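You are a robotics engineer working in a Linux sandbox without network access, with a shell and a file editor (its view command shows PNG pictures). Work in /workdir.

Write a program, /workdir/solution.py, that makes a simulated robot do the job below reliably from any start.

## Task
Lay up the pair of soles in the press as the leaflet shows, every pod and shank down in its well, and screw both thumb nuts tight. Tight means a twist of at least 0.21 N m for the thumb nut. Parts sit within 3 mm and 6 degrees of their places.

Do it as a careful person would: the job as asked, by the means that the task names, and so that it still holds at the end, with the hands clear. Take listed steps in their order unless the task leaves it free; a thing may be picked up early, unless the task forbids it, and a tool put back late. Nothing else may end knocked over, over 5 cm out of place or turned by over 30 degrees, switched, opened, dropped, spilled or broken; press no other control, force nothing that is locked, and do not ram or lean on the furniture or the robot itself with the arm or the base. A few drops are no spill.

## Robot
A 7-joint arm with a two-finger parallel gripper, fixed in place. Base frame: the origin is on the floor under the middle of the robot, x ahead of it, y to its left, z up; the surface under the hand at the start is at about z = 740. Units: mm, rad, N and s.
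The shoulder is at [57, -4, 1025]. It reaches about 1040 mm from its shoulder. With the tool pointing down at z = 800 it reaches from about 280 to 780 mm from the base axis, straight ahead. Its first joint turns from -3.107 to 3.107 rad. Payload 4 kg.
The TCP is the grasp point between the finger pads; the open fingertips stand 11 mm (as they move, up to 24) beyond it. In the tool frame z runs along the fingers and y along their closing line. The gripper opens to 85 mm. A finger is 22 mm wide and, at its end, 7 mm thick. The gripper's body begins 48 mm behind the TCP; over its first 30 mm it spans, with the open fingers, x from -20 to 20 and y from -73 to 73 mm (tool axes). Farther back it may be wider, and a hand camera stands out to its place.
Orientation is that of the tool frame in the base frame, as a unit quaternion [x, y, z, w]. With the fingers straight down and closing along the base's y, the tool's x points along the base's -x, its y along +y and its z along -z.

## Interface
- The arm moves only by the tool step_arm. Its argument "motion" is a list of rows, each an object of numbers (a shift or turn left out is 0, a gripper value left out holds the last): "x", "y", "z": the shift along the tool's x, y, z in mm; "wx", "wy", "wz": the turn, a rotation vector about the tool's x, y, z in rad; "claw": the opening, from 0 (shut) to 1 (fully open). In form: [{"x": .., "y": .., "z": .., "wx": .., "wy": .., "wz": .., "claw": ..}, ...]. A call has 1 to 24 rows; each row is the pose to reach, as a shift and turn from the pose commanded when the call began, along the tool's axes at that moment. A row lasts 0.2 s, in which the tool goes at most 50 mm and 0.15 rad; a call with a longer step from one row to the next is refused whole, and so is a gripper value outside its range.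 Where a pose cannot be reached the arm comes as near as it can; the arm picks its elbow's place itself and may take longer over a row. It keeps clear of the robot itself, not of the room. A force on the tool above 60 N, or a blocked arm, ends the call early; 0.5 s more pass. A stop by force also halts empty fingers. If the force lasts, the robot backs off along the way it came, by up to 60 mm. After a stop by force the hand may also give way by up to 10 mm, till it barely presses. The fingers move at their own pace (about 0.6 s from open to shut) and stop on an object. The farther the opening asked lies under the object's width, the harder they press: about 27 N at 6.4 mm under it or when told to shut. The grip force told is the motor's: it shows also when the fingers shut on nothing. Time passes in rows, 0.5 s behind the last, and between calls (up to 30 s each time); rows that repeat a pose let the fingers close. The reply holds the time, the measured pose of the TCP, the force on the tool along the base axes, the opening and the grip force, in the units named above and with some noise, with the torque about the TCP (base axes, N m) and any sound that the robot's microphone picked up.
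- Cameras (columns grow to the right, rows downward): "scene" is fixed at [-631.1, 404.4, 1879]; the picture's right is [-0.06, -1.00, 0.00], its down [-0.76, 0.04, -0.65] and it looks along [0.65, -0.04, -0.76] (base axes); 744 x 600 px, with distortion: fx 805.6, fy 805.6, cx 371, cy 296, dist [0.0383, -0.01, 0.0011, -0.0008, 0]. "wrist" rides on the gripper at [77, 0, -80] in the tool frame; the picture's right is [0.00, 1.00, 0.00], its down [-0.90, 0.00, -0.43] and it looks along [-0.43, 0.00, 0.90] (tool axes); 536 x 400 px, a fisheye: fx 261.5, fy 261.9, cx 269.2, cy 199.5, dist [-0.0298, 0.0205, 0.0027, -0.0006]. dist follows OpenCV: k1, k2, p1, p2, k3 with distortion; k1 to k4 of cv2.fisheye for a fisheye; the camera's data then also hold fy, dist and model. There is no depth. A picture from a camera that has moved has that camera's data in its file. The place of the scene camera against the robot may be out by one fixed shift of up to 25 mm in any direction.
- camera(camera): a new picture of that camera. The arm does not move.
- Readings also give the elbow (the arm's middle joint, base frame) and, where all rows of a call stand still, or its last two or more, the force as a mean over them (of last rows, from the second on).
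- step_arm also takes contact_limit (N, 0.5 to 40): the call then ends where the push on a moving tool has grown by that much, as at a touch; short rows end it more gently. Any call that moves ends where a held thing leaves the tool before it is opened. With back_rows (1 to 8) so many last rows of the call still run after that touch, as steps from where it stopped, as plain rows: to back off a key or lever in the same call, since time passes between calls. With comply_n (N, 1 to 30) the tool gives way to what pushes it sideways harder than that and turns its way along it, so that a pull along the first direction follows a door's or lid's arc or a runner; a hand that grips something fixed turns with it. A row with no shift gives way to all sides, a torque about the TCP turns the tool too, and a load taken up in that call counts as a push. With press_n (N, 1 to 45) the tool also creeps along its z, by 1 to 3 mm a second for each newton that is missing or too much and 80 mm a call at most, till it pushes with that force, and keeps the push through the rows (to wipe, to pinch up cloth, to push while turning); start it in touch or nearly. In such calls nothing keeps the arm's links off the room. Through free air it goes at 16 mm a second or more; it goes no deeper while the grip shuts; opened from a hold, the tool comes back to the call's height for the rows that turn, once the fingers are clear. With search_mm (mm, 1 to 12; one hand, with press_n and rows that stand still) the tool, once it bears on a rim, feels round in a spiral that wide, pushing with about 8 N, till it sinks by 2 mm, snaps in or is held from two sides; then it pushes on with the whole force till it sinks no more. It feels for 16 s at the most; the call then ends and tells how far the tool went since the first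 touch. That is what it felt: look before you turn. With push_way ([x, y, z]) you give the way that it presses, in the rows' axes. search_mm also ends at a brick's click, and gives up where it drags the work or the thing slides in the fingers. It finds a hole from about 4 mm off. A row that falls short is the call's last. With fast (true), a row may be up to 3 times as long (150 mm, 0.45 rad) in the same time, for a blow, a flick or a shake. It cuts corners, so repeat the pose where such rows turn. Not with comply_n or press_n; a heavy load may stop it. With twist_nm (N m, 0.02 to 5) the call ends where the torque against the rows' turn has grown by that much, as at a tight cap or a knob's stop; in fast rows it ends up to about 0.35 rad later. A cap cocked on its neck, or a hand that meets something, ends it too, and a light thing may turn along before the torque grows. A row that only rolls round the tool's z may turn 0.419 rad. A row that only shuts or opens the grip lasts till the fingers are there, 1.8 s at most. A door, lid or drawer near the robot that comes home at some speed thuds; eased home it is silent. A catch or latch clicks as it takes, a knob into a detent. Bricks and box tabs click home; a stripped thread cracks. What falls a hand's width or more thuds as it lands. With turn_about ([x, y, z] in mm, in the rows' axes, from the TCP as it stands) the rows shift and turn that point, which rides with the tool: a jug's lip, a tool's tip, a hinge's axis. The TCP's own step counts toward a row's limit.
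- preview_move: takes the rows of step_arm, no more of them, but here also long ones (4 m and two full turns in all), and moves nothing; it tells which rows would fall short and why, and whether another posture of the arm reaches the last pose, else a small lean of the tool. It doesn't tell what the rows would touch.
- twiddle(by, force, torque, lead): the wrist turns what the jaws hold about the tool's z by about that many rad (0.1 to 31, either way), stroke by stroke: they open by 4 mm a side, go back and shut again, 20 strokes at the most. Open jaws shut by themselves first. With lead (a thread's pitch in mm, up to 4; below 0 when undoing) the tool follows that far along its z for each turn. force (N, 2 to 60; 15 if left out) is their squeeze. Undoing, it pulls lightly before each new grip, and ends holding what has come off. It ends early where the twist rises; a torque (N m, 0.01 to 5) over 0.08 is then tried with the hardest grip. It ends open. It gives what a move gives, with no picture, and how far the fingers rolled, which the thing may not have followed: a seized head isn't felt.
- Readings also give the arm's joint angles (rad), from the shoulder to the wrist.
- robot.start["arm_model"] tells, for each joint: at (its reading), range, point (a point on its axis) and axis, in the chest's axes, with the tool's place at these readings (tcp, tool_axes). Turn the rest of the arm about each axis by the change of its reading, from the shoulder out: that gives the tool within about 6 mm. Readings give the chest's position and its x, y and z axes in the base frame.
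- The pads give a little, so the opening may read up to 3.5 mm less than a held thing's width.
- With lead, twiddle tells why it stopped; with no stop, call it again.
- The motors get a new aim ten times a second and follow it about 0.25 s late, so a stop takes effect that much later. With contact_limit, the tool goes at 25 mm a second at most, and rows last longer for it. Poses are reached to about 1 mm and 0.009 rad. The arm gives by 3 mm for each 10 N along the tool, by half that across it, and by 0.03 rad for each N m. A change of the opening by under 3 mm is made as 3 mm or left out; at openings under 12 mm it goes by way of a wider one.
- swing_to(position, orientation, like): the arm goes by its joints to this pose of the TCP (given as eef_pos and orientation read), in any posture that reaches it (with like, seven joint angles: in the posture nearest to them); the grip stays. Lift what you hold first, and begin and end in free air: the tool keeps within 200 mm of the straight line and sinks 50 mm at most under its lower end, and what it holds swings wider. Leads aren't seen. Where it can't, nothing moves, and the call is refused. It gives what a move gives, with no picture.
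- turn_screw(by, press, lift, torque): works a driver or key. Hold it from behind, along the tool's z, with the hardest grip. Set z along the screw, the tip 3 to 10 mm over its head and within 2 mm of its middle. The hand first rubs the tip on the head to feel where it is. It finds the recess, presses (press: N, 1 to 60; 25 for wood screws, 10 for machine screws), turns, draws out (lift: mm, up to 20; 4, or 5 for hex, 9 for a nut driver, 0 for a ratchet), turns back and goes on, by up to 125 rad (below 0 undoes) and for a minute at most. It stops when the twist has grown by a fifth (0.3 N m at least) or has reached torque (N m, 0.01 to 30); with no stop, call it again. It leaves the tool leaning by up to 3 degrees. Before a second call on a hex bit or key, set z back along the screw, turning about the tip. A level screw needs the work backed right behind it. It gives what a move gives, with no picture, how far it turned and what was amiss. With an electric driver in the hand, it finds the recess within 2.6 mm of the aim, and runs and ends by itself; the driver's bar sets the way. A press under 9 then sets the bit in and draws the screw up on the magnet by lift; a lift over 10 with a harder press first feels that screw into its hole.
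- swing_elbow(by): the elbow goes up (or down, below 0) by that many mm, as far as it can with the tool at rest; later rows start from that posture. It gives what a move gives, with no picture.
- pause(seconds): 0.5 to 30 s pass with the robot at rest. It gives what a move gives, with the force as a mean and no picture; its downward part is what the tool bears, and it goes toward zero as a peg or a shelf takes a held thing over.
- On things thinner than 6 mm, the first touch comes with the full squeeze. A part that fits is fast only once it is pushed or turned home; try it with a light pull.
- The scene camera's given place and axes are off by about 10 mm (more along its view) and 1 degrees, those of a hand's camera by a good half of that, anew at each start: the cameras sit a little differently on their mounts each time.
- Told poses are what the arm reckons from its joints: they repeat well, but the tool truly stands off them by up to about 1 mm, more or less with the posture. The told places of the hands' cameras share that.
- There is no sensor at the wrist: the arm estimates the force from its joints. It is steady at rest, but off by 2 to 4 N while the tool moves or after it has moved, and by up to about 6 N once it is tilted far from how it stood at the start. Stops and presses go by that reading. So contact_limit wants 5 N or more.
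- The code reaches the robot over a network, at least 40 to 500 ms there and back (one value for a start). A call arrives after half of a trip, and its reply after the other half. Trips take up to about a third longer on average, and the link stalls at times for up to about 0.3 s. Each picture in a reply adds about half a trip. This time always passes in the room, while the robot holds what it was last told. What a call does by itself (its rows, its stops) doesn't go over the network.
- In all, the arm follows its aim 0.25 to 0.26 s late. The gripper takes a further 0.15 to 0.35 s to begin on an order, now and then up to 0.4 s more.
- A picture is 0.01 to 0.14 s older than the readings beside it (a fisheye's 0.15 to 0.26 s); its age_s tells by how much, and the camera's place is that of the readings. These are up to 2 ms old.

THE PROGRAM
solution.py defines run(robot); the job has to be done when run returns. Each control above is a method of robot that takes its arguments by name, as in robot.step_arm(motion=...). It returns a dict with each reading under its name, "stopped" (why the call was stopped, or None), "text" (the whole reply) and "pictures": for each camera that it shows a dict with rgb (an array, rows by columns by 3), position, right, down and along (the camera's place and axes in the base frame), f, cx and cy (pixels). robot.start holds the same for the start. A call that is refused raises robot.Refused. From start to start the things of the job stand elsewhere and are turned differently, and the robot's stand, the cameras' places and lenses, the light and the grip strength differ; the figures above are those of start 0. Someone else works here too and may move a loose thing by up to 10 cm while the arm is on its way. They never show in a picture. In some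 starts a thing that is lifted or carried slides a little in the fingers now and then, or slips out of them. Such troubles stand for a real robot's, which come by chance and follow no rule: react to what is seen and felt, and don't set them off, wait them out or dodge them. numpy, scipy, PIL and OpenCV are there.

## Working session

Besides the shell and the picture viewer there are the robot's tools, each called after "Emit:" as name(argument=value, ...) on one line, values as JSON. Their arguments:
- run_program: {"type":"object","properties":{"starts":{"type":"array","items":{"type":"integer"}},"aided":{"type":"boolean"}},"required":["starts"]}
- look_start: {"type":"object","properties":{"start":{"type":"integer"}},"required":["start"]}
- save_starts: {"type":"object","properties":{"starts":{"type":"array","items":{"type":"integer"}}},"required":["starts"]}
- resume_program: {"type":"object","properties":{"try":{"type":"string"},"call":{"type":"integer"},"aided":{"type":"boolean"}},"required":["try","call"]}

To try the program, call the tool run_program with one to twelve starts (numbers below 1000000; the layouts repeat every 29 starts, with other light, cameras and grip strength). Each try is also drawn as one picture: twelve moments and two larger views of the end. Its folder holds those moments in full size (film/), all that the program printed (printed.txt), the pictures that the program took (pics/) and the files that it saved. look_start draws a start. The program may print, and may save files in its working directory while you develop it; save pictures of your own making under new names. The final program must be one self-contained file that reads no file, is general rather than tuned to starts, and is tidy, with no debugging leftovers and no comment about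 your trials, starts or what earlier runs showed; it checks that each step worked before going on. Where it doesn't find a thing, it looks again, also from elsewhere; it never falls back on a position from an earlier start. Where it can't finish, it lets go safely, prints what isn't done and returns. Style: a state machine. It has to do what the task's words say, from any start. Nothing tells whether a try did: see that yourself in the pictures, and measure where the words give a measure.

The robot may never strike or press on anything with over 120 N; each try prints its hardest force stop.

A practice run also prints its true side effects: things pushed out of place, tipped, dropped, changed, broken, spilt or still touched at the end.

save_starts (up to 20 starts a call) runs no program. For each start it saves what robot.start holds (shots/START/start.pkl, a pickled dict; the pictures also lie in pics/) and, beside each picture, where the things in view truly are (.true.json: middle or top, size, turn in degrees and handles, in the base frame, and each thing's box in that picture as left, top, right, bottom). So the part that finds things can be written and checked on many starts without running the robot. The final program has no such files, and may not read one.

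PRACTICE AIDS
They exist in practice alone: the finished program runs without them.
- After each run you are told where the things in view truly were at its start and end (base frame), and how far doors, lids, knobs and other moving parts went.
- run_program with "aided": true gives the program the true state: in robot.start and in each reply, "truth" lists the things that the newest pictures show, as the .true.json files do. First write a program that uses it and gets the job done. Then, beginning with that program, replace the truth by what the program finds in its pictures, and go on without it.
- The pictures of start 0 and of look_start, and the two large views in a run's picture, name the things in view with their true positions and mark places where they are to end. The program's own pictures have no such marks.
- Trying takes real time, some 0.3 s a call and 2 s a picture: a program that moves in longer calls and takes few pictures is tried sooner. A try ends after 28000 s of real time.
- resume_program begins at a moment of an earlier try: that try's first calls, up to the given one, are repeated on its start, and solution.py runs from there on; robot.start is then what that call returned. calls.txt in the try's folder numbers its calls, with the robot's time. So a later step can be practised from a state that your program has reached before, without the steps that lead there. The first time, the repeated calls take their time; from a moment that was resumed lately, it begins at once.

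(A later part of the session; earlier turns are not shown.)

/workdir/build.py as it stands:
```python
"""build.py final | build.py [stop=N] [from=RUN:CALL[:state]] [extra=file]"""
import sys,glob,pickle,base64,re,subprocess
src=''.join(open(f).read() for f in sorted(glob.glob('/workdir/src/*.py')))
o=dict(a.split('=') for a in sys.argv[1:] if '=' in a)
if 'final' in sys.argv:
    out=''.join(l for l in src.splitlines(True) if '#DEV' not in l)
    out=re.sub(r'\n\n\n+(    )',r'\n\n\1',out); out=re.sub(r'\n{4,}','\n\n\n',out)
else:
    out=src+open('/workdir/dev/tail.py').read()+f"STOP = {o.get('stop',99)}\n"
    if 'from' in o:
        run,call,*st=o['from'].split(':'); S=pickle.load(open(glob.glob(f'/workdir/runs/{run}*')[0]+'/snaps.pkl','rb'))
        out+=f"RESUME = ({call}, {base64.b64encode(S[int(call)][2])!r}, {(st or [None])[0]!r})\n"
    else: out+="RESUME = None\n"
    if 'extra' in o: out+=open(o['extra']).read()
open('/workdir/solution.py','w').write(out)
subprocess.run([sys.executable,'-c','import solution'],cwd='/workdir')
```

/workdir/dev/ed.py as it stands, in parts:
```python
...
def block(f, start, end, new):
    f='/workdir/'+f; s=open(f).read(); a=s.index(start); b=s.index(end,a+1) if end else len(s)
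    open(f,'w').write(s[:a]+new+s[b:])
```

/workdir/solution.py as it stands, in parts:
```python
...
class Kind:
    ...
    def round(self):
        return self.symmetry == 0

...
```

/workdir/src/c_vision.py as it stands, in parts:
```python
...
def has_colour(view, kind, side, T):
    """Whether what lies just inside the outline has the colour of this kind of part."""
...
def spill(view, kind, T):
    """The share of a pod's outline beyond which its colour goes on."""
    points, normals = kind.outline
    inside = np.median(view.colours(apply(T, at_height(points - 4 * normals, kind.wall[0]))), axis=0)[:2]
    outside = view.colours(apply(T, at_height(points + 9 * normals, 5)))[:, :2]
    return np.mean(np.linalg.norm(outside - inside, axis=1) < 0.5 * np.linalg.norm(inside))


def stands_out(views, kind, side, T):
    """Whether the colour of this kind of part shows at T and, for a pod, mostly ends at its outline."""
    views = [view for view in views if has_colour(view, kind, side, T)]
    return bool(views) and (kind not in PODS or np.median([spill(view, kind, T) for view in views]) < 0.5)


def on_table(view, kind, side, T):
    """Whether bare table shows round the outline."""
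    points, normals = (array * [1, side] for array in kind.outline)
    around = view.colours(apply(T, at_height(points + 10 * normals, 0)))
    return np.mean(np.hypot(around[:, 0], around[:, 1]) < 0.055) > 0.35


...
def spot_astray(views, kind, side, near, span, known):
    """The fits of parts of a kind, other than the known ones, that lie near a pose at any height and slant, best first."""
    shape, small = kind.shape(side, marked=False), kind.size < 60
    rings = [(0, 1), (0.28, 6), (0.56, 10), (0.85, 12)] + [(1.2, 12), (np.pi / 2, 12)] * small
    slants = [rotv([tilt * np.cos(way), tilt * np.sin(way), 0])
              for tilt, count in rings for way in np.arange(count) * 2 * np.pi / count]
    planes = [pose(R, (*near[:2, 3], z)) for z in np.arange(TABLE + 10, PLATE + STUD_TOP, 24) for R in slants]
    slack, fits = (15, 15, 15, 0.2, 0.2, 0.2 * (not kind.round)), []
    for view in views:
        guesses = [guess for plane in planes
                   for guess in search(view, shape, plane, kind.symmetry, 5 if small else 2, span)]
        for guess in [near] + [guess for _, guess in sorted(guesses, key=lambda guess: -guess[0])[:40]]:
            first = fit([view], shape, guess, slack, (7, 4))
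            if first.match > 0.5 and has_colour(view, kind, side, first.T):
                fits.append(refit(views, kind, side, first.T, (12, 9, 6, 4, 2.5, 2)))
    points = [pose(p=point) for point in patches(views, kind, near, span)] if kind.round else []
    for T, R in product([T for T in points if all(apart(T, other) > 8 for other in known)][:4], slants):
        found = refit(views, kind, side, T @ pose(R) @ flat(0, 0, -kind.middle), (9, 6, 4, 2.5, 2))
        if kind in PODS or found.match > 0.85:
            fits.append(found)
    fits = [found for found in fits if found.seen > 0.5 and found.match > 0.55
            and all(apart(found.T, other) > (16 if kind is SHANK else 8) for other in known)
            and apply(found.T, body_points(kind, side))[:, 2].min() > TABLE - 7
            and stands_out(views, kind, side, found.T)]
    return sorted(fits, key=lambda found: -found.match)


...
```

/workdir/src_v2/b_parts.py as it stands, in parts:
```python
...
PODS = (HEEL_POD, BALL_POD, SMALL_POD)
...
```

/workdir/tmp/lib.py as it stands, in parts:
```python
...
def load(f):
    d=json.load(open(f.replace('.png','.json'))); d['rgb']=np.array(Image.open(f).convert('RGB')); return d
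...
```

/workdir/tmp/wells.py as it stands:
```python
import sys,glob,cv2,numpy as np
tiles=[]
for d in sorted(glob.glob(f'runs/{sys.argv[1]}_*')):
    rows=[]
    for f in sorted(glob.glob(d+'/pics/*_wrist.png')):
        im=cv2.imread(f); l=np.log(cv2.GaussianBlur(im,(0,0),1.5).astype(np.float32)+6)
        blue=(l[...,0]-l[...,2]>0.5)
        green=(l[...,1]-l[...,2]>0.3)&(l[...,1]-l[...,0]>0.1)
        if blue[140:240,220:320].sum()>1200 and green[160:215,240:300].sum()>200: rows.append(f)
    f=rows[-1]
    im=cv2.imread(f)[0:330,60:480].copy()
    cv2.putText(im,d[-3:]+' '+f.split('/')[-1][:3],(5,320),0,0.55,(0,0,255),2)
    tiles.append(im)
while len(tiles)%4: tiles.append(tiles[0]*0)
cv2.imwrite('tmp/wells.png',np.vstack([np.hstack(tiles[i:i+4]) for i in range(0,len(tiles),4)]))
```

Emit:
run_program(starts=[177,178,179,180,181,182,183,184,185,186,187,188], aided=false)

```text
start 177: the program ran to its end; ended at 1377 s after 448 calls; force stops 0; side effects: none; picture: runs/050_start177/film.png
truly, at the start (base frame, mm): left outsole middle [545.0, 213.0, 744.0], turned -89.0 degrees; left midsole middle [695.0, -312.0, 748.0], turned 91.0 degrees; left press board middle [604.0, 421.0, 752.0], turned -90.0 degrees; yellow heel pod middle [420.0, 320.0, 745.0], turned 5.0 degrees; red ball pod middle [480.0, 537.0, 745.0], turned -132.0 degrees; green small pod middle [437.0, 389.0, 745.0], turned 86.0 degrees; green small pod middle [386.0, 223.0, 745.0], turned -160.0 degrees; white arch shank middle [580.0, 506.0, 745.0], turned 112.0 degrees; right outsole middle [610.0, -211.0, 744.0], turned -92.0 degrees; right midsole middle [665.0, 318.0, 748.0], turned -85.0 degrees; right press board middle [784.0, -490.0, 752.0],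 turned 149.0 degrees; yellow heel pod middle [479.0, -499.0, 745.0], turned -62.0 degrees; red ball pod middle [594.0, -395.0, 745.0], turned -64.0 degrees; green small pod middle [471.0, -245.0, 745.0], turned 92.0 degrees; green small pod middle [444.0, -145.0, 745.0], turned -116.0 degrees; white arch shank middle [647.0, -457.0, 745.0], turned -36.0 degrees
truly, at the end (base frame, mm): left outsole middle [605.0, 50.0, 756.0], turned -90.0 degrees; left midsole middle [604.0, 50.0, 768.0], turned -90.0 degrees; left press board middle [605.0, 50.0, 789.0], turned -89.0 degrees; right outsole middle [603.0, -61.0, 756.0], turned -91.0 degrees; right midsole middle [603.0, -61.0, 768.0], turned -91.0 degrees; right press board middle [604.0, -60.0, 789.0], turned -90.0 degrees; red clamp bar middle [596.0, -6.0, 807.0], turned -90.0 degrees; thumb nut middle [596.0, 114.0, 819.0], turned 16.0 degrees; thumb nut middle [596.0, -124.0, 819.0], turned -109.0 degrees; leaflet middle [872.0, 17.0, 873.0], turned -101.0 degrees
Setback with the outsole (right): the part is not under the hand.
Setback with the green small pod (left): stopped in row 13: the held thing left the tool; the commanded pose is now the measured one.
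Done: the soles are laid up and both nuts are tight.

start 178: the program ran to its end; ended at 1136 s after 395 calls; force stops 0; side effects: none; picture: runs/050_start178/film.png
truly, at the start (base frame, mm): left outsole middle [498.0, 346.0, 744.0], turned -87.0 degrees; left midsole middle [616.0, -203.0, 748.0], turned -74.0 degrees; left press board middle [598.0, 634.0, 752.0], turned 68.0 degrees; yellow heel pod middle [383.0, 656.0, 745.0], turned -171.0 degrees; red ball pod middle [429.0, 590.0, 745.0], turned 19.0 degrees; green small pod middle [321.0, 145.0, 745.0], turned -93.0 degrees; green small pod middle [345.0, 349.0, 745.0], turned -87.0 degrees; white arch shank middle [367.0, 494.0, 745.0], turned -3.0 degrees; right outsole middle [556.0, -69.0, 744.0], turned -89.0 degrees; right midsole middle [504.0, 482.0, 748.0], turned -96.0 degrees; right press board middle [516.0, -397.0, 752.0], turned 136.0 degrees; yellow heel pod middle [342.0, -108.0, 745.0], turned -79.0 degrees; red ball pod middle [349.0, -314.0, 745.0], turned 73.0 degrees; green small pod middle [416.0, 36.0, 745.0], turned -73.0 degrees; green small pod middle [409.0, -253.0, 745.0], turned -89.0 degrees; white arch shank middle [392.0, -181.0, 745.0], turned -63.0 degrees
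truly, at the end (base frame, mm): left outsole middle [554.0, 200.0, 756.0], turned -90.0 degrees; left midsole middle [554.0, 200.0, 768.0], turned -90.0 degrees; left press board middle [555.0, 200.0, 789.0], turned -90.0 degrees; right outsole middle [554.0, 89.0, 756.0], turned -90.0 degrees; right midsole middle [553.0, 90.0, 768.0], turned -90.0 degrees; right press board middle [554.0, 90.0, 789.0], turned -90.0 degrees; red clamp bar middle [546.0, 144.0, 807.0], turned -90.0 degrees; thumb nut middle [546.0, 26.0, 819.0], turned -143.0 degrees; thumb nut middle [546.0, 264.0, 819.0], turned -31.0 degrees; leaflet middle [830.0, 118.0, 873.0], turned -92.0 degrees
Done: the soles are laid up and both nuts are tight.

start 179: the program ran to its end; ended at 1211 s after 416 calls; force stops 0; side effects: none; picture: runs/050_start179/film.png
truly, at the start (base frame, mm): left outsole middle [546.0, 363.0, 744.0], turned -90.0 degrees; left midsole middle [556.0, -179.0, 748.0], turned -90.0 degrees; left press board middle [641.0, 642.0, 752.0], turned -1.0 degrees; yellow heel pod middle [373.0, 326.0, 745.0], turned 96.0 degrees; red ball pod middle [490.0, 536.0, 745.0], turned 0.0 degrees; green small pod middle [321.0, 519.0, 745.0], turned -79.0 degrees; green small pod middle [389.0, 691.0, 745.0], turned -137.0 degrees; white arch shank middle [443.0, 595.0, 745.0], turned -21.0 degrees; right outsole middle [562.0, -64.0, 744.0], turned -88.0 degrees; right midsole middle [587.0, 462.0, 748.0], turned -89.0 degrees; right press board middle [680.0, -286.0, 752.0], turned -84.0 degrees; yellow heel pod middle [363.0, -275.0, 745.0], turned 35.0 degrees; red ball pod middle [505.0, -365.0, 745.0], turned -132.0 degrees; green small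 pod middle [398.0, -111.0, 745.0], turned -151.0 degrees; green small pod middle [388.0, -389.0, 745.0], turned 138.0 degrees; white arch shank middle [364.0, -158.0, 745.0], turned 79.0 degrees
truly, at the end (base frame, mm): left outsole middle [555.0, 199.0, 756.0], turned -90.0 degrees; left midsole middle [554.0, 199.0, 768.0], turned -90.0 degrees; left press board middle [554.0, 200.0, 789.0], turned -90.0 degrees; right outsole middle [554.0, 90.0, 756.0], turned -89.0 degrees; right midsole middle [553.0, 90.0, 768.0], turned -90.0 degrees; right press board middle [554.0, 89.0, 789.0], turned -90.0 degrees; red clamp bar middle [546.0, 144.0, 807.0], turned -90.0 degrees; thumb nut middle [546.0, 264.0, 819.0], turned -113.0 degrees; thumb nut middle [546.0, 26.0, 819.0], turned 79.0 degrees; leaflet middle [868.0, 131.0, 873.0], turned -93.0 degrees
Setback with the midsole (right): stopped in row 10: the held thing left the tool; the commanded pose is now the measured one.
Setback with the red ball pod (right): the part is not under the hand.
Done: the soles are laid up and both nuts are tight.

start 180: the program ran to its end; ended at 1210 s after 401 calls; force stops 0; side effects: none; picture: runs/050_start180/film.png
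truly, at the start (base frame, mm): left outsole middle [606.0, 263.0, 744.0], turned -109.0 degrees; left midsole middle [510.0, -274.0, 748.0], turned -91.0 degrees; left press board middle [485.0, 562.0, 752.0], turned 60.0 degrees; yellow heel pod middle [400.0, 261.0, 745.0], turned -155.0 degrees; red ball pod middle [354.0, 329.0, 745.0], turned 58.0 degrees; green small pod middle [273.0, 264.0, 745.0], turned -57.0 degrees; green small pod middle [292.0, 412.0, 745.0], turned -173.0 degrees; white arch shank middle [318.0, 565.0, 745.0], turned -153.0 degrees; right outsole middle [489.0, -157.0, 744.0], turned -93.0 degrees; right midsole middle [428.0, 412.0, 748.0], turned 88.0 degrees; right press board middle [412.0, -438.0, 752.0], turned 179.0 degrees; yellow heel pod middle [312.0, -518.0, 745.0], turned 164.0 degrees; red ball pod middle [619.0, -388.0, 745.0], turned -47.0 degrees; green small pod middle [519.0, -360.0, 745.0], turned 44.0 degrees; green small pod middle [304.0, -405.0, 745.0], turned -165.0 degrees; white arch shank middle [303.0, -265.0, 745.0], turned -171.0 degrees
truly, at the end (base frame, mm): left outsole middle [505.0, 99.0, 756.0], turned -90.0 degrees; left midsole middle [505.0, 100.0, 768.0], turned -90.0 degrees; left press board middle [505.0, 99.0, 789.0], turned -90.0 degrees; right outsole middle [505.0, -10.0, 756.0], turned -90.0 degrees; right midsole middle [504.0, -10.0, 768.0], turned -90.0 degrees; right press board middle [505.0, -10.0, 789.0], turned -90.0 degrees; red clamp bar middle [496.0, 45.0, 807.0], turned -90.0 degrees; thumb nut middle [496.0, 164.0, 819.0], turned -76.0 degrees; thumb nut middle [496.0, -74.0, 819.0], turned -99.0 degrees; leaflet middle [776.0, -58.0, 873.0], turned -94.0 degrees
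Setback with the midsole (left): the part is not under the hand.
Setback with the midsole (left): stopped in row 16: the held thing left the tool; the commanded pose is now the measured one.
Done: the soles are laid up and both nuts are tight.

start 181: the program ran to its end; ended at 1357 s after 452 calls; force stops 0; side effects: none; picture: runs/050_start181/film.png
truly, at the start (base frame, mm): left outsole middle [610.0, 301.0, 744.0], turned -88.0 degrees; left midsole middle [651.0, -211.0, 748.0], turned -90.0 degrees; left press board middle [669.0, 580.0, 752.0], turned 133.0 degrees; yellow heel pod middle [502.0, 500.0, 745.0], turned -72.0 degrees; red ball pod middle [422.0, 600.0, 745.0], turned 84.0 degrees; green small pod middle [417.0, 440.0, 745.0], turned 135.0 degrees; green small pod middle [395.0, 533.0, 745.0], turned 33.0 degrees; white arch shank middle [464.0, 410.0, 745.0], turned 175.0 degrees; right outsole middle [643.0, -115.0, 744.0], turned -89.0 degrees; right midsole middle [615.0, 409.0, 748.0], turned -87.0 degrees; right press board middle [569.0, -323.0, 752.0], turned -89.0 degrees; yellow heel pod middle [468.0, -151.0, 745.0], turned -18.0 degrees; red ball pod middle [406.0, -220.0, 745.0], turned -12.0 degrees; green small pod middle [492.0, -205.0, 745.0], turned 60.0 degrees; green small pod middle [420.0, -87.0, 745.0], turned 178.0 degrees; white arch shank middle [653.0, -423.0, 745.0], turned -39.0 degrees
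truly, at the end (base frame, mm): left outsole middle [604.0, 149.0, 756.0], turned -90.0 degrees; left midsole middle [604.0, 149.0, 768.0], turned -90.0 degrees; left press board middle [605.0, 150.0, 789.0], turned -90.0 degrees; right outsole middle [604.0, 40.0, 756.0], turned -90.0 degrees; right midsole middle [604.0, 40.0, 768.0], turned -90.0 degrees; right press board middle [603.0, 40.0, 789.0], turned -90.0 degrees; red clamp bar middle [596.0, 94.0, 807.0], turned 90.0 degrees; thumb nut middle [596.0, -24.0, 819.0], turned 148.0 degrees; thumb nut middle [596.0, 214.0, 819.0], turned 18.0 degrees; leaflet middle [912.0, 110.0, 873.0], turned -86.0 degrees
Setback with the green small pod (right): stopped in row 24: the held thing left the tool; the commanded pose is now the measured one.
Setback with the green small pod (left): the part stands proud of its well.
Done: the soles are laid up and both nuts are tight.

start 182: the program ran to its end; ended at 1186 s after 420 calls; force stops 0; side effects: none; picture: runs/050_start182/film.png
truly, at the start (base frame, mm): left outsole middle [288.0, 563.0, 744.0], turned -43.0 degrees; left midsole middle [675.0, 202.0, 748.0], turned -44.0 degrees; left press board middle [54.0, 708.0, 752.0], turned 92.0 degrees; yellow heel pod middle [85.0, 539.0, 745.0], turned -54.0 degrees; red ball pod middle [149.0, 419.0, 745.0], turned 173.0 degrees; green small pod middle [100.0, 439.0, 745.0], turned -38.0 degrees; green small pod middle [187.0, 455.0, 745.0], turned 162.0 degrees; white arch shank middle [-15.0, 570.0, 745.0], turned -140.0 degrees; right outsole middle [540.0, 251.0, 744.0], turned -58.0 degrees; right midsole middle [324.0, 829.0, 748.0], turned -108.0 degrees; right press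 board middle [742.0, 117.0, 752.0], turned -46.0 degrees; yellow heel pod middle [546.0, 71.0, 745.0], turned -150.0 degrees; red ball pod middle [844.0, 30.0, 745.0], turned 120.0 degrees; green small pod middle [710.0, -27.0, 745.0], turned -48.0 degrees; green small pod middle [416.0, 121.0, 745.0], turned 103.0 degrees; white arch shank middle [761.0, 18.0, 745.0], turned 91.0 degrees
truly, at the end (base frame, mm): left outsole middle [392.0, 463.0, 756.0], turned -45.0 degrees; left midsole middle [392.0, 464.0, 768.0], turned -45.0 degrees; left press board middle [392.0, 464.0, 789.0], turned -45.0 degrees; right outsole middle [469.0, 385.0, 756.0], turned -45.0 degrees; right midsole middle [470.0, 385.0, 768.0], turned -45.0 degrees; right press board middle [469.0, 386.0, 789.0], turned -45.0 degrees; red clamp bar middle [425.0, 419.0, 807.0], turned -45.0 degrees; thumb nut middle [341.0, 502.0, 819.0], turned 76.0 degrees; thumb nut middle [509.0, 334.0, 819.0], turned -54.0 degrees; leaflet middle [696.0, 505.0, 873.0], turned -44.0 degrees
Setback with the green small pod (right): the part is not under the hand.
Done: the soles are laid up and both nuts are tight.

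start 183: the program ran to its end; ended at 1229 s after 442 calls; force stops 0; side effects: none; picture: runs/050_start183/film.png
truly, at the start (base frame, mm): left outsole middle [388.0, 615.0, 744.0], turned 139.0 degrees; left midsole middle [720.0, 217.0, 748.0], turned -43.0 degrees; left press board middle [154.0, 790.0, 752.0], turned -161.0 degrees; yellow heel pod middle [168.0, 564.0, 745.0], turned -78.0 degrees; red ball pod middle [277.0, 506.0, 745.0], turned 19.0 degrees; green small pod middle [103.0, 639.0, 745.0], turned -92.0 degrees; green small pod middle [211.0, 462.0, 745.0], turned -82.0 degrees; white arch shank middle [82.0, 543.0, 745.0], turned 62.0 degrees; right outsole middle [655.0, 294.0, 744.0], turned -43.0 degrees; right midsole middle [306.0, 687.0, 748.0], turned -40.0 degrees; right press board middle [957.0, 208.0, 752.0], turned 103.0 degrees; yellow heel pod middle [508.0, 93.0, 745.0], turned -158.0 degrees; red ball pod middle [770.0, -29.0, 745.0], turned -47.0 degrees; green small pod middle [479.0, 250.0, 745.0], turned 43.0 degrees; green small pod middle [658.0, 47.0, 745.0], turned -79.0 degrees; white arch shank middle [730.0, 33.0, 745.0], turned -113.0 degrees
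truly, at the end (base frame, mm): left outsole middle [463.0, 462.0, 756.0], turned -45.0 degrees; left midsole middle [462.0, 462.0, 768.0], turned -45.0 degrees; left press board middle [462.0, 463.0, 789.0], turned -45.0 degrees; right outsole middle [540.0, 384.0, 756.0], turned -45.0 degrees; right midsole middle [541.0, 384.0, 768.0], turned -45.0 degrees; right press board middle [541.0, 384.0, 789.0], turned -45.0 degrees; red clamp bar middle [496.0, 417.0, 807.0], turned -45.0 degrees; thumb nut middle [412.0, 502.0, 819.0], turned -139.0 degrees; thumb nut middle [580.0, 334.0, 819.0], turned -82.0 degrees; leaflet middle [773.0, 580.0, 873.0], turned -39.0 degrees
Setback with the outsole (right): the part is not under the hand.
Done: the soles are laid up and both nuts are tight.

start 184: the program ran to its end; ended at 1101 s after 377 calls; force stops 0; side effects: none; picture: runs/050_start184/film.png
truly, at the start (base frame, mm): left outsole middle [560.0, 251.0, 744.0], turned -88.0 degrees; left midsole middle [576.0, -276.0, 748.0], turned -92.0 degrees; left press board middle [380.0, 548.0, 752.0], turned 167.0 degrees; yellow heel pod middle [346.0, 264.0, 745.0], turned -61.0 degrees; red ball pod middle [508.0, 536.0, 745.0], turned -49.0 degrees; green small pod middle [346.0, 404.0, 745.0], turned 173.0 degrees; green small pod middle [343.0, 358.0, 745.0], turned 19.0 degrees; white arch shank middle [432.0, 367.0, 745.0], turned 18.0 degrees; right outsole middle [560.0, -161.0, 744.0], turned -92.0 degrees; right midsole middle [606.0, 399.0, 748.0], turned -85.0 degrees; right press board middle [637.0, -434.0, 752.0], turned 55.0 degrees; yellow heel pod middle [348.0, -178.0, 745.0], turned -12.0 degrees; red ball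 pod middle [406.0, -201.0, 745.0], turned -145.0 degrees; green small pod middle [425.0, -352.0, 745.0], turned -147.0 degrees; green small pod middle [408.0, -499.0, 745.0], turned -130.0 degrees; white arch shank middle [411.0, -298.0, 745.0], turned -103.0 degrees
truly, at the end (base frame, mm): left outsole middle [554.0, 100.0, 756.0], turned -90.0 degrees; left midsole middle [554.0, 101.0, 768.0], turned -90.0 degrees; left press board middle [554.0, 101.0, 789.0], turned -90.0 degrees; right outsole middle [554.0, -9.0, 756.0], turned -90.0 degrees; right midsole middle [554.0, -9.0, 768.0], turned -90.0 degrees; right press board middle [554.0, -10.0, 789.0], turned -90.0 degrees; red clamp bar middle [546.0, 44.0, 807.0], turned -90.0 degrees; thumb nut middle [546.0, 164.0, 819.0], turned -155.0 degrees; thumb nut middle [546.0, -74.0, 819.0], turned 118.0 degrees; leaflet middle [807.0, 48.0, 873.0], turned -83.0 degrees
Done: the soles are laid up and both nuts are tight.

start 185: the program ran to its end; ended at 1204 s after 411 calls; force stops 0; side effects: none; picture: runs/050_start185/film.png
truly, at the start (base frame, mm): left outsole middle [608.0, 345.0, 744.0], turned -95.0 degrees; left midsole middle [615.0, -237.0, 748.0], turned -91.0 degrees; left press board middle [622.0, 629.0, 752.0], turned 143.0 degrees; yellow heel pod middle [458.0, 436.0, 745.0], turned -117.0 degrees; red ball pod middle [389.0, 494.0, 745.0], turned -66.0 degrees; green small pod middle [381.0, 660.0, 745.0], turned -28.0 degrees; green small pod middle [478.0, 599.0, 745.0], turned 130.0 degrees; white arch shank middle [473.0, 540.0, 745.0], turned -88.0 degrees; right outsole middle [616.0, -95.0, 744.0], turned -116.0 degrees; right midsole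 middle [610.0, 464.0, 748.0], turned -89.0 degrees; right press board middle [668.0, -363.0, 752.0], turned -86.0 degrees; yellow heel pod middle [449.0, -53.0, 745.0], turned 64.0 degrees; red ball pod middle [500.0, -314.0, 745.0], turned -24.0 degrees; green small pod middle [375.0, -239.0, 745.0], turned 14.0 degrees; green small pod middle [378.0, 97.0, 745.0], turned 175.0 degrees; white arch shank middle [461.0, -216.0, 745.0], turned 140.0 degrees
truly, at the end (base frame, mm): left outsole middle [605.0, 201.0, 756.0], turned -90.0 degrees; left midsole middle [605.0, 201.0, 768.0], turned -90.0 degrees; left press board middle [605.0, 201.0, 789.0], turned -90.0 degrees; right outsole middle [605.0, 91.0, 756.0], turned -90.0 degrees; right midsole middle [604.0, 91.0, 768.0], turned -90.0 degrees; right press board middle [604.0, 90.0, 789.0], turned -90.0 degrees; red clamp bar middle [597.0, 144.0, 807.0], turned -90.0 degrees; thumb nut middle [596.0, 264.0, 819.0], turned -137.0 degrees; thumb nut middle [596.0, 26.0, 819.0], turned -58.0 degrees; leaflet middle [893.0, 138.0, 873.0], turned -85.0 degrees
Done: the soles are laid up and both nuts are tight.

start 186: the program ran to its end; ended at 1113 s after 387 calls; force stops 0; side effects: none; picture: runs/050_start186/film.png
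truly, at the start (base frame, mm): left outsole middle [610.0, 257.0, 744.0], turned -96.0 degrees; left midsole middle [706.0, -268.0, 748.0], turned -87.0 degrees; left press board middle [728.0, 535.0, 752.0], turned -3.0 degrees; yellow heel pod middle [424.0, 146.0, 745.0], turned 46.0 degrees; red ball pod middle [506.0, 491.0, 745.0], turned 84.0 degrees; green small pod middle [388.0, 265.0, 745.0], turned 57.0 degrees; green small pod middle [393.0, 212.0, 745.0], turned -15.0 degrees; white arch shank middle [396.0, 521.0, 745.0], turned 22.0 degrees; right outsole middle [650.0, -162.0, 744.0], turned -89.0 degrees; right midsole middle [610.0, 364.0, 748.0], turned -89.0 degrees; right press board middle [657.0, -457.0, 752.0], turned -166.0 degrees; yellow heel pod middle [417.0, -277.0, 745.0], turned -22.0 degrees; red ball pod middle [400.0, -469.0, 745.0], turned 8.0 degrees; green small pod middle [365.0, -298.0, 745.0], turned -161.0 degrees; green small pod middle [488.0, -154.0, 745.0], turned -3.0 degrees; white arch shank middle [412.0, -383.0, 745.0], turned 10.0 degrees
truly, at the end (base frame, mm): left outsole middle [604.0, 100.0, 756.0], turned -90.0 degrees; left midsole middle [605.0, 100.0, 768.0], turned -90.0 degrees; left press board middle [604.0, 100.0, 789.0], turned -90.0 degrees; right outsole middle [604.0, -10.0, 756.0], turned -90.0 degrees; right midsole middle [605.0, -9.0, 768.0], turned -90.0 degrees; right press board middle [605.0, -10.0, 789.0], turned -90.0 degrees; red clamp bar middle [596.0, 45.0, 807.0], turned 90.0 degrees; thumb nut middle [596.0, 164.0, 819.0], turned -128.0 degrees; thumb nut middle [596.0, -74.0, 819.0], turned -10.0 degrees; leaflet middle [865.0, 119.0, 873.0], turned -88.0 degrees
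Done: the soles are laid up and both nuts are tight.

start 187: the program ran to its end; ended at 1169 s after 423 calls; force stops 0; side effects: none; picture: runs/050_start187/film.png
truly, at the start (base frame, mm): left outsole middle [600.0, 362.0, 744.0], turned -89.0 degrees; left midsole middle [678.0, -166.0, 748.0], turned 90.0 degrees; left press board middle [638.0, 584.0, 752.0], turned -92.0 degrees; yellow heel pod middle [430.0, 457.0, 745.0], turned 176.0 degrees; red ball pod middle [496.0, 581.0, 745.0], turned -19.0 degrees; green small pod middle [399.0, 647.0, 745.0], turned -117.0 degrees; green small pod middle [744.0, 671.0, 745.0], turned -150.0 degrees; white arch shank middle [414.0, 571.0, 745.0], turned -124.0 degrees; right outsole middle [557.0, -61.0, 744.0], turned -96.0 degrees; right midsole middle [587.0, 474.0, 748.0], turned -90.0 degrees; right press board middle [623.0, -350.0, 752.0], turned 139.0 degrees; yellow heel pod middle [395.0, -58.0, 745.0], turned -57.0 degrees; red ball pod middle [401.0, -275.0, 745.0], turned -66.0 degrees; green small pod middle [463.0, -311.0, 745.0], turned -76.0 degrees; green small pod middle [507.0, -198.0, 745.0], turned 95.0 degrees; white arch shank middle [408.0, -381.0, 745.0], turned 130.0 degrees
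truly, at the end (base frame, mm): left outsole middle [604.0, 200.0, 756.0], turned -90.0 degrees; left midsole middle [604.0, 200.0, 768.0], turned -90.0 degrees; left press board middle [604.0, 200.0, 789.0], turned -90.0 degrees; right outsole middle [604.0, 90.0, 756.0], turned -89.0 degrees; right midsole middle [604.0, 89.0, 768.0], turned -90.0 degrees; right press board middle [604.0, 90.0, 789.0], turned -90.0 degrees; red clamp bar middle [597.0, 145.0, 807.0], turned -90.0 degrees; thumb nut middle [596.0, 264.0, 819.0], turned 75.0 degrees; thumb nut middle [596.0, 26.0, 819.0], turned -144.0 degrees; leaflet middle [899.0, 143.0, 873.0], turned -82.0 degrees
Done: the soles are laid up and both nuts are tight.

start 188: the program ran to its end; ended at 1173 s after 430 calls; force stops 0; side effects: none; picture: runs/050_start188/film.png
truly, at the start (base frame, mm): left outsole middle [621.0, 246.0, 744.0], turned -90.0 degrees; left midsole middle [714.0, -269.0, 748.0], turned -88.0 degrees; left press board middle [708.0, 560.0, 752.0], turned -86.0 degrees; yellow heel pod middle [481.0, 463.0, 745.0], turned 104.0 degrees; red ball pod middle [463.0, 519.0, 745.0], turned -60.0 degrees; green small pod middle [465.0, 363.0, 745.0], turned 16.0 degrees; green small pod middle [422.0, 282.0, 745.0], turned -95.0 degrees; white arch shank middle [551.0, 461.0, 745.0], turned -61.0 degrees; right outsole middle [682.0, -168.0, 744.0], turned -88.0 degrees; right midsole middle [644.0, 376.0, 748.0], turned -91.0 degrees; right press board middle [765.0, -458.0, 752.0], turned 65.0 degrees; yellow heel pod middle [493.0, -104.0, 745.0], turned 98.0 degrees; red ball pod middle [423.0, -141.0, 745.0], turned -8.0 degrees; green small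 pod middle [522.0, -225.0, 745.0], turned 36.0 degrees; green small pod middle [458.0, -420.0, 745.0], turned 23.0 degrees; white arch shank middle [459.0, -218.0, 745.0], turned -127.0 degrees
truly, at the end (base frame, mm): left outsole middle [654.0, 99.0, 756.0], turned -90.0 degrees; left midsole middle [653.0, 100.0, 768.0], turned -90.0 degrees; left press board middle [653.0, 100.0, 789.0], turned -90.0 degrees; right outsole middle [654.0, -10.0, 756.0], turned -89.0 degrees; right midsole middle [653.0, -11.0, 768.0], turned -90.0 degrees; right press board middle [654.0, -10.0, 789.0], turned -90.0 degrees; red clamp bar middle [646.0, 45.0, 807.0], turned -90.0 degrees; thumb nut middle [646.0, 164.0, 819.0], turned 110.0 degrees; thumb nut middle [646.0, -74.0, 819.0], turned -105.0 degrees; leaflet middle [952.0, 135.0, 873.0], turned -86.0 degrees
Setback with the midsole (right): stopped in row 10: the held thing left the tool; the commanded pose is now the measured one.
Setback with the green small pod (right): stopped in row 23: the held thing left the tool; the commanded pose is now the measured one.
Done: the soles are laid up and both nuts are tight.
```

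```bash
cd /workdir; cp solution.py final_v3.py; rm -rf src_v3; cp -r src src_v3; python tmp/wells.py 050; python - <<'E'
import json,glob,numpy as np
for d,a,b in (('runs/049_start171',130,215),('runs/050_start181',300,400)):
    print(d)
    for f in sorted(glob.glob(d+'/pics/*wrist.json')):
        n=int(f.split('/')[-1][:3])
        if a<=n<=b:
            j=json.load(open(f)); print(n, np.round(j['position']).astype(int), end=' | ')
    print()
E
```

```text
runs/049_start171
131 [645 -81 947] | 133 [645 -80 876] | 137 [644 -80 849] | 140 [517 356 900] | 152 [ 525  348 1031] | 154 [ 524  255 1030] | 158 [ 436  373 1030] | 162 [510 336 910] | 165 [506 343 880] | 167 [555 232 884] | 173 [578 255 949] | 175 [577 255 876] | 178 [578 256 849] | 180 [518 356 900] | 189 [517 355 941] | 191 [168 471 948] | 193 [168 472 874] | 197 [168 472 847] | 199 [319 416 899] | 208 [316 416 938] | 210 [547  41 947] | 212 [547  40 875] | 215 [547  40 847] | 
runs/050_start181
300 [ 699  -64 1030] | 303 [ 697   84 1030] | 307 [766   2 887] | 310 [766   1 858] | 312 [778 -70 871] | 317 [776 -89 949] | 319 [774 -95 876] | 322 [775 -95 849] | 325 [704  74 900] | 333 [704  74 943] | 335 [472 494 948] | 337 [473 495 876] | 340 [473 495 848] | 343 [763 161 898] | 354 [ 746  154 1033] | 356 [ 708   69 1030] | 359 [ 676  214 1031] | 367 [760 166 938] | 369 [438 600 948] | 371 [436 600 876] | 375 [435 600 848] | 378 [767  45 899] | 386 [766  45 943] | 388 [656 557 971] | 390 [692 591 912] | 393 [693 592 886] | 396 [520 513 911] | 
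```

View /workdir/tmp/wells.png

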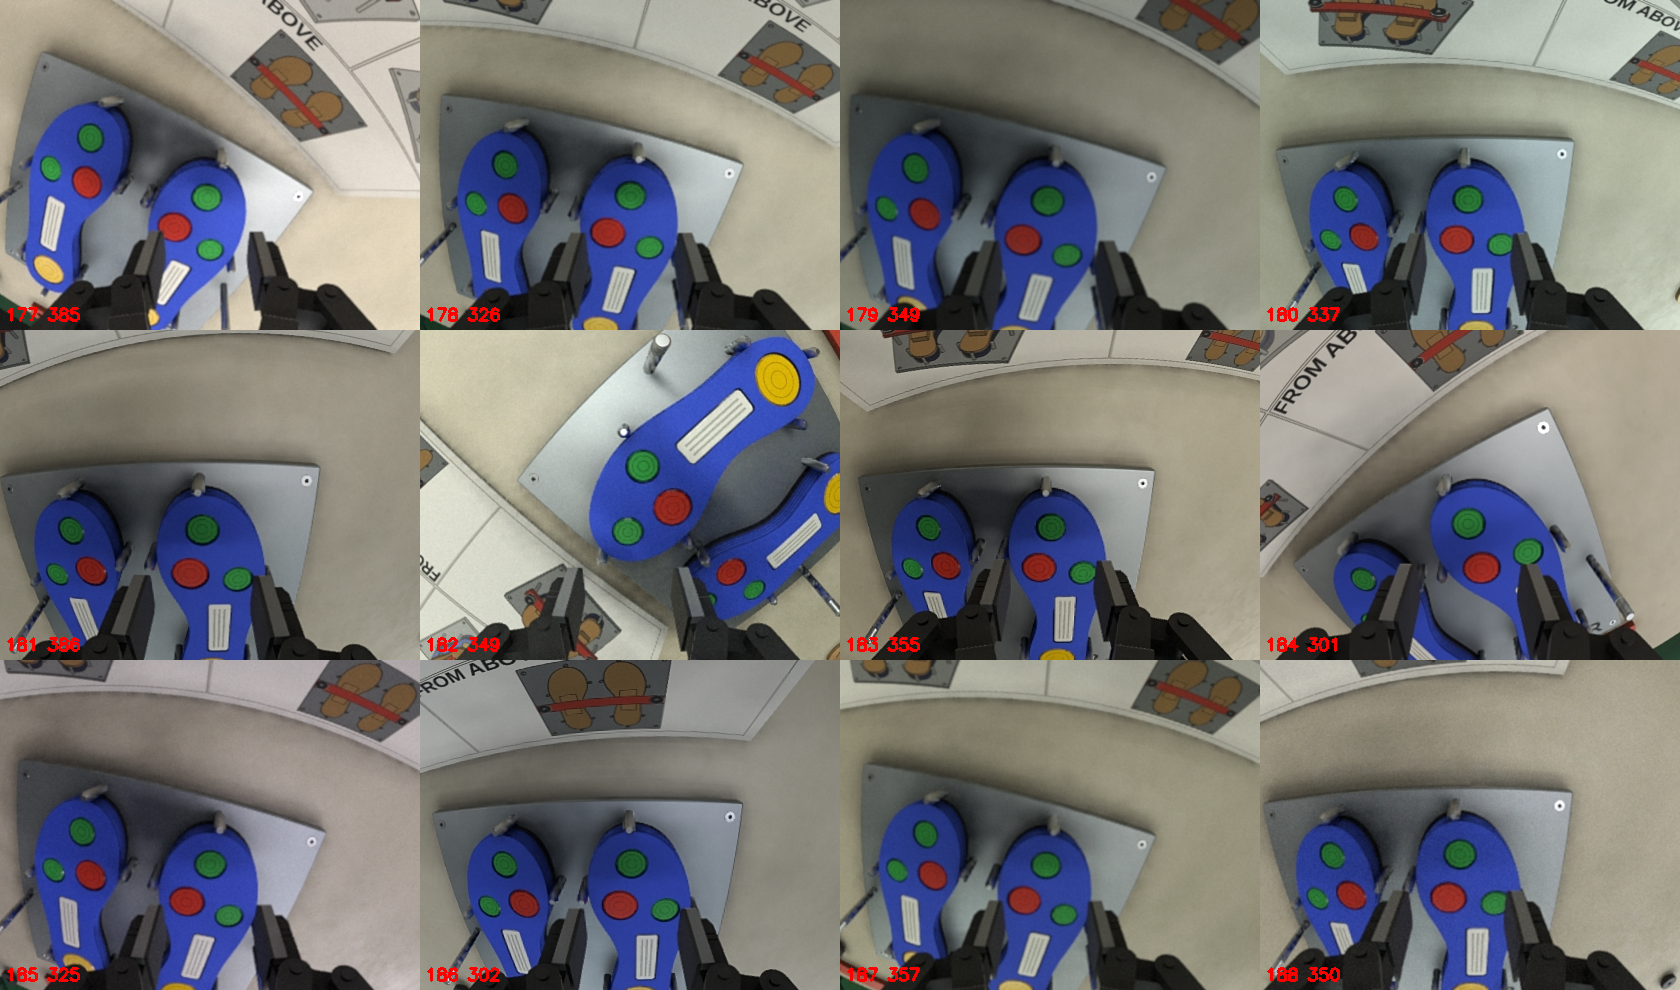

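```bash
cd /workdir; python - <<'E'
import cv2,numpy as np
def g(d,n,box): 
    im=cv2.imread(f'runs/{d}/pics/{n:03d}_wrist.png'); x,y=box; return cv2.resize(im[y:y+200,x:x+200],(400,400),interpolation=cv2.INTER_CUBIC)
a=[g('049_start171',137,(168,120)),g('049_start171',140,(168,120)),g('049_start171',152,(168,100)),g('049_start171',165,(168,120))]
b=[g('050_start181',340,(168,120)),g('050_start181',343,(168,120)),g('050_start181',354,(168,100)),g('050_start181',367,(168,120))]
cv2.imwrite('tmp/a.png',np.vstack([np.hstack(a),np.hstack(b)]))
E
```

```text
(no output)
```

View /workdir/tmp/a.png

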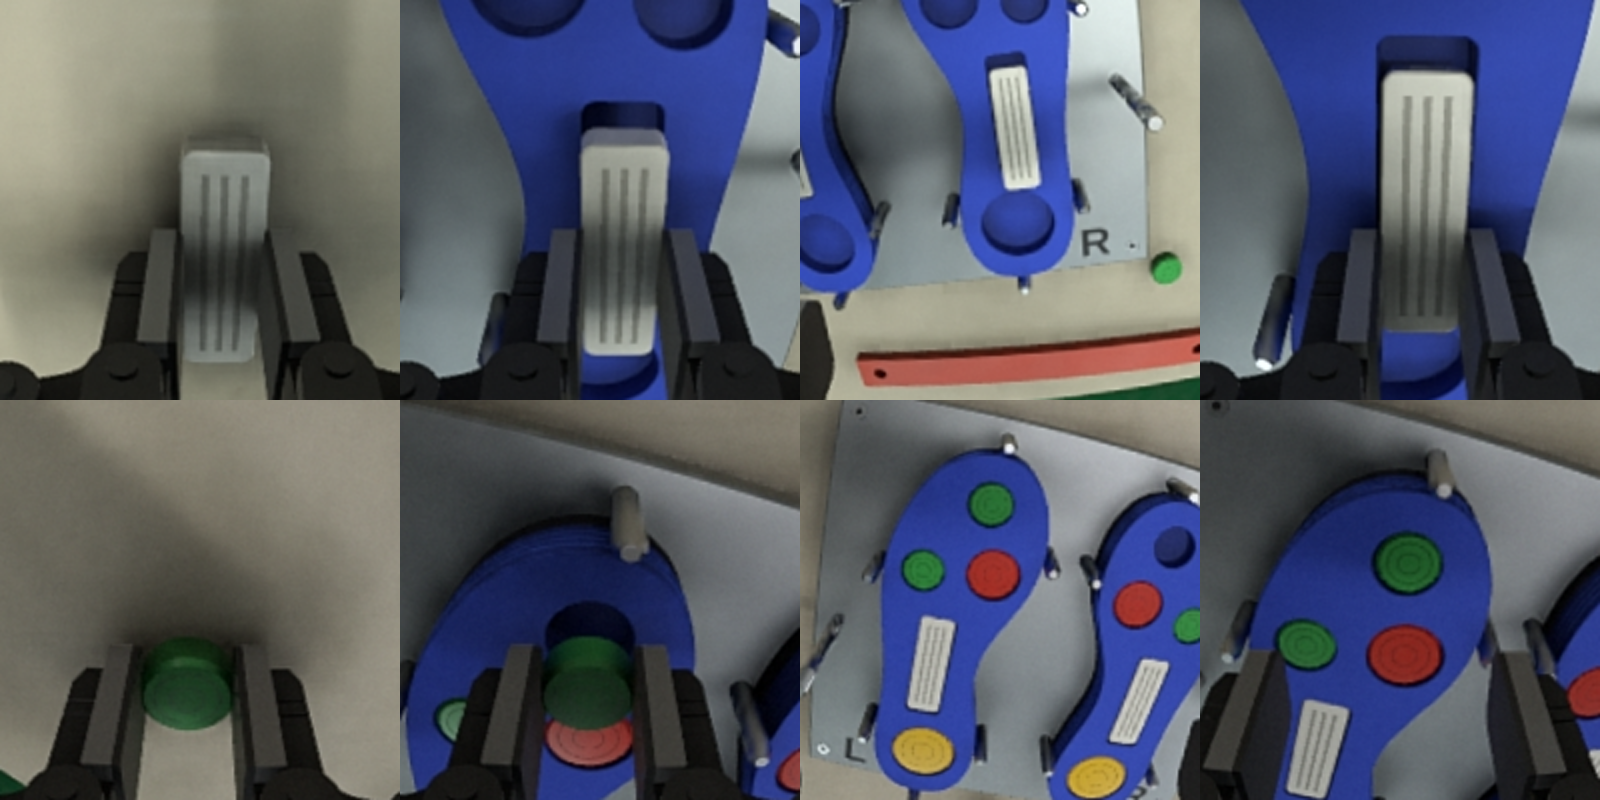

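```bash
cd /workdir; python - <<'E'
from dev.ed import *
block('src/c_vision.py','def stands_out(','def on_table(',
'''def stands_out(views, kind, side, found):
    """Whether a fit has the colour of its kind of part; a pod's colour must also mostly end at the outline."""
    spills = [spill(view, kind, found.T) if kind in PODS else 0 for view in views if has_colour(view, kind, side, found.T)]
    return bool(spills) and found.match - np.mean(spills) > 0.45


''')
sub('src/c_vision.py','stands_out(views, kind, side, found.T)]','stands_out(views, kind, side, found)]')
E
export OMP_NUM_THREADS=1; (python tmp/v1.py 173 > tmp/o0.txt 2>&1 &  python tmp/v1.py old > tmp/o3.txt 2>&1; wait); cat tmp/o0.txt; grep -E '\*|none' tmp/o3.txt | cut -c1-100; cat tmp/wells.py
python - <<'E'
import cv2,glob,numpy as np
ims=[]
for d in ('runs/048_start10','runs/048_start16'):
    fs=sorted(glob.glob(d+'/pics/*wrist.png')); print(d,len(fs),fs[-1])
    ims.append(cv2.resize(cv2.imread(fs[-1]),None,fx=1.6,fy=1.6,interpolation=cv2.INTER_CUBIC))
cv2.imwrite('tmp/a.png',np.hstack(ims))
E
```

```text
0.9761904761904762 [654.9  94.7 752.   -0.2]
(272, 274, 277) none
(381, 383, 386) none
(418, 420, 423) green [634. 717. 752.] lean 104 m 0.66 seen 0.60 [0.11, 0.39, 0.13] *
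(431, 433, 436) none
(444, 446, 449) none
(454, 456, 459) none
(464, 466, 469) none
(475, 478, 481) none
(488, 490, 494) none
048_start10 131 yello [-34.  41.  44.] lean 93 m 0.83 seen 1.00 [0.19, 0.33, 0.0] *
048_start10 184 yello [72. 44. 42.] lean 86 m 0.78 seen 1.00 [0.17, 0.19, 0.0] *
048_start10 235 red b [-58.  34.  37.] lean 94 m 0.78 seen 1.00 [0.22, 0.36, 0.06] *
048_start10 288 red b [-106.  169.    2.] lean 94 m 0.92 seen 1.00 [0.39, 0.06, 0.39] *
048_start10 339 green [ -97. -132.   11.] lean 83 m 0.96 seen 1.00 [0.36, 0.03, 0.36] *
048_start10 400 green [-104.   91.    5.] lean 0 m 0.90 seen 1.00 [0.0, 0.0, 0.0] *
048_start10 456 green [-106. -123.   11.] lean 94 m 0.81 seen 1.00 [0.33, 0.36, 0.0] *
048_start10 506 green [ 67. -86.  35.] lean 87 m 0.97 seen 1.00 [0.33, 0.19, 0.17] *
048_start16 152 yello [-16.  50.  45.] lean 95 m 0.83 seen 1.00 [0.19, 0.0, 0.17] *
048_start16 203 yello [115. 114.   3.] lean 0 m 0.96 seen 1.00 [0.0, 0.0, 0.0] *
048_start16 252 red b [-74. 157.  -1.] lean 88 m 0.95 seen 1.00 [0.33, 0.36, 0.31] *
048_start16 301 red b [24. 41. 38.] lean 87 m 0.94 seen 1.00 [0.33, 0.19, 0.36] *
048_start16 383 green [-23. -44.  36.] lean 86 m 0.92 seen 1.00 [0.11, 0.11, 0.31] *
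048_start16 435 green [ -18. -105.    5.] lean 40 m 0.92 seen 1.00 [0.0, 0.0, 0.03] *
048_start16 462 green [ -18. -105.    4.] lean 0 m 0.95 seen 1.00 [0.0, 0.0, 0.03] *
048_start16 471 green [ -18. -105.    5.] lean 26 m 1.00 seen 1.00 [0.0, 0.0, 0.06] *
048_start16 480 green [ -19. -104.    3.] lean 18 m 0.82 seen 1.00 [0.0, 0.0, 0.0] *
048_start16 489 green [ -19. -105.    4.] lean 0 m 0.91 seen 1.00 [0.0, 0.0, 0.0] *
048_start16 520 green [65. 29. 37.] lean 86 m 0.89 seen 1.00 [0.19, 0.42, 0.22] *
048_start21 136 yello [-43.  83.  42.] lean 93 m 0.79 seen 1.00 [0.17, None, 0.0] *
048_start21 226 red b [ 42. -73.  30.] lean 55 m 0.94 seen 1.00 [0.0, 0.0, 0.14] *
048_start21 253 red b [ 42. -73.  29.] lean 55 m 0.93 seen 1.00 [0.0, 0.0, 0.22] *
048_start21 262 red b [ 42. -73.  30.] lean 57 m 0.94 seen 1.00 [0.0, 0.0, 0.36] *
import sys,glob,cv2,numpy as np
tiles=[]
for d in sorted(glob.glob(f'runs/{sys.argv[1]}_*')):
    rows=[]
    for f in sorted(glob.glob(d+'/pics/*_wrist.png')):
        im=cv2.imread(f); l=np.log(cv2.GaussianBlur(im,(0,0),1.5).astype(np.float32)+6)
        blue=(l[...,0]-l[...,2]>0.5)
        green=(l[...,1]-l[...,2]>0.3)&(l[...,1]-l[...,0]>0.1)
        if blue[140:240,220:320].sum()>1200 and green[160:215,240:300].sum()>200: rows.append(f)
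    f=rows[-1]
    im=cv2.imread(f)[0:330,60:480].copy()
    cv2.putText(im,d[-3:]+' '+f.split('/')[-1][:3],(5,320),0,0.55,(0,0,255),2)
    tiles.append(im)
while len(tiles)%4: tiles.append(tiles[0]*0)
cv2.imwrite('tmp/wells.png',np.vstack([np.hstack(tiles[i:i+4]) for i in range(0,len(tiles),4)]))
runs/048_start10 155 runs/048_start10/pics/601_wrist.png
runs/048_start16 170 runs/048_start16/pics/615_wrist.png
```

View /workdir/tmp/a.png

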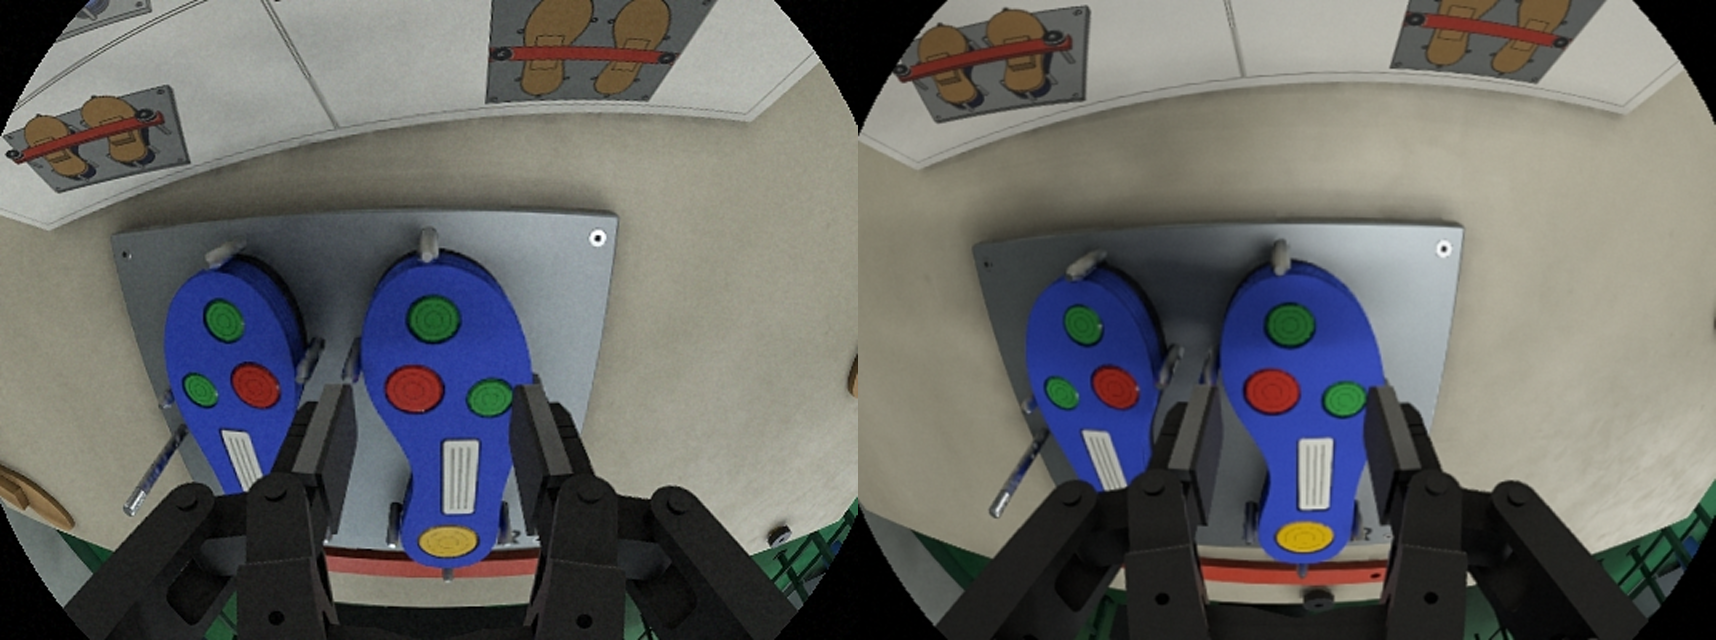

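```bash
cd /workdir; python build.py final; awk 'length>124' solution.py; diff final_v3.py solution.py
```

```text
609,612c609,612
< def stands_out(views, kind, side, T):
<     """Whether the colour of this kind of part shows at T and, for a pod, mostly ends at its outline."""
<     views = [view for view in views if has_colour(view, kind, side, T)]
<     return bool(views) and (kind not in PODS or np.median([spill(view, kind, T) for view in views]) < 0.5)
---
> def stands_out(views, kind, side, found):
>     """Whether a fit has the colour of its kind of part; a pod's colour must also mostly end at the outline."""
>     spills = [spill(view, kind, found.T) if kind in PODS else 0 for view in views if has_colour(view, kind, side, found.T)]
>     return bool(spills) and found.match - np.mean(spills) > 0.45
706c706
<             and stands_out(views, kind, side, found.T)]
---
>             and stands_out(views, kind, side, found)]
```

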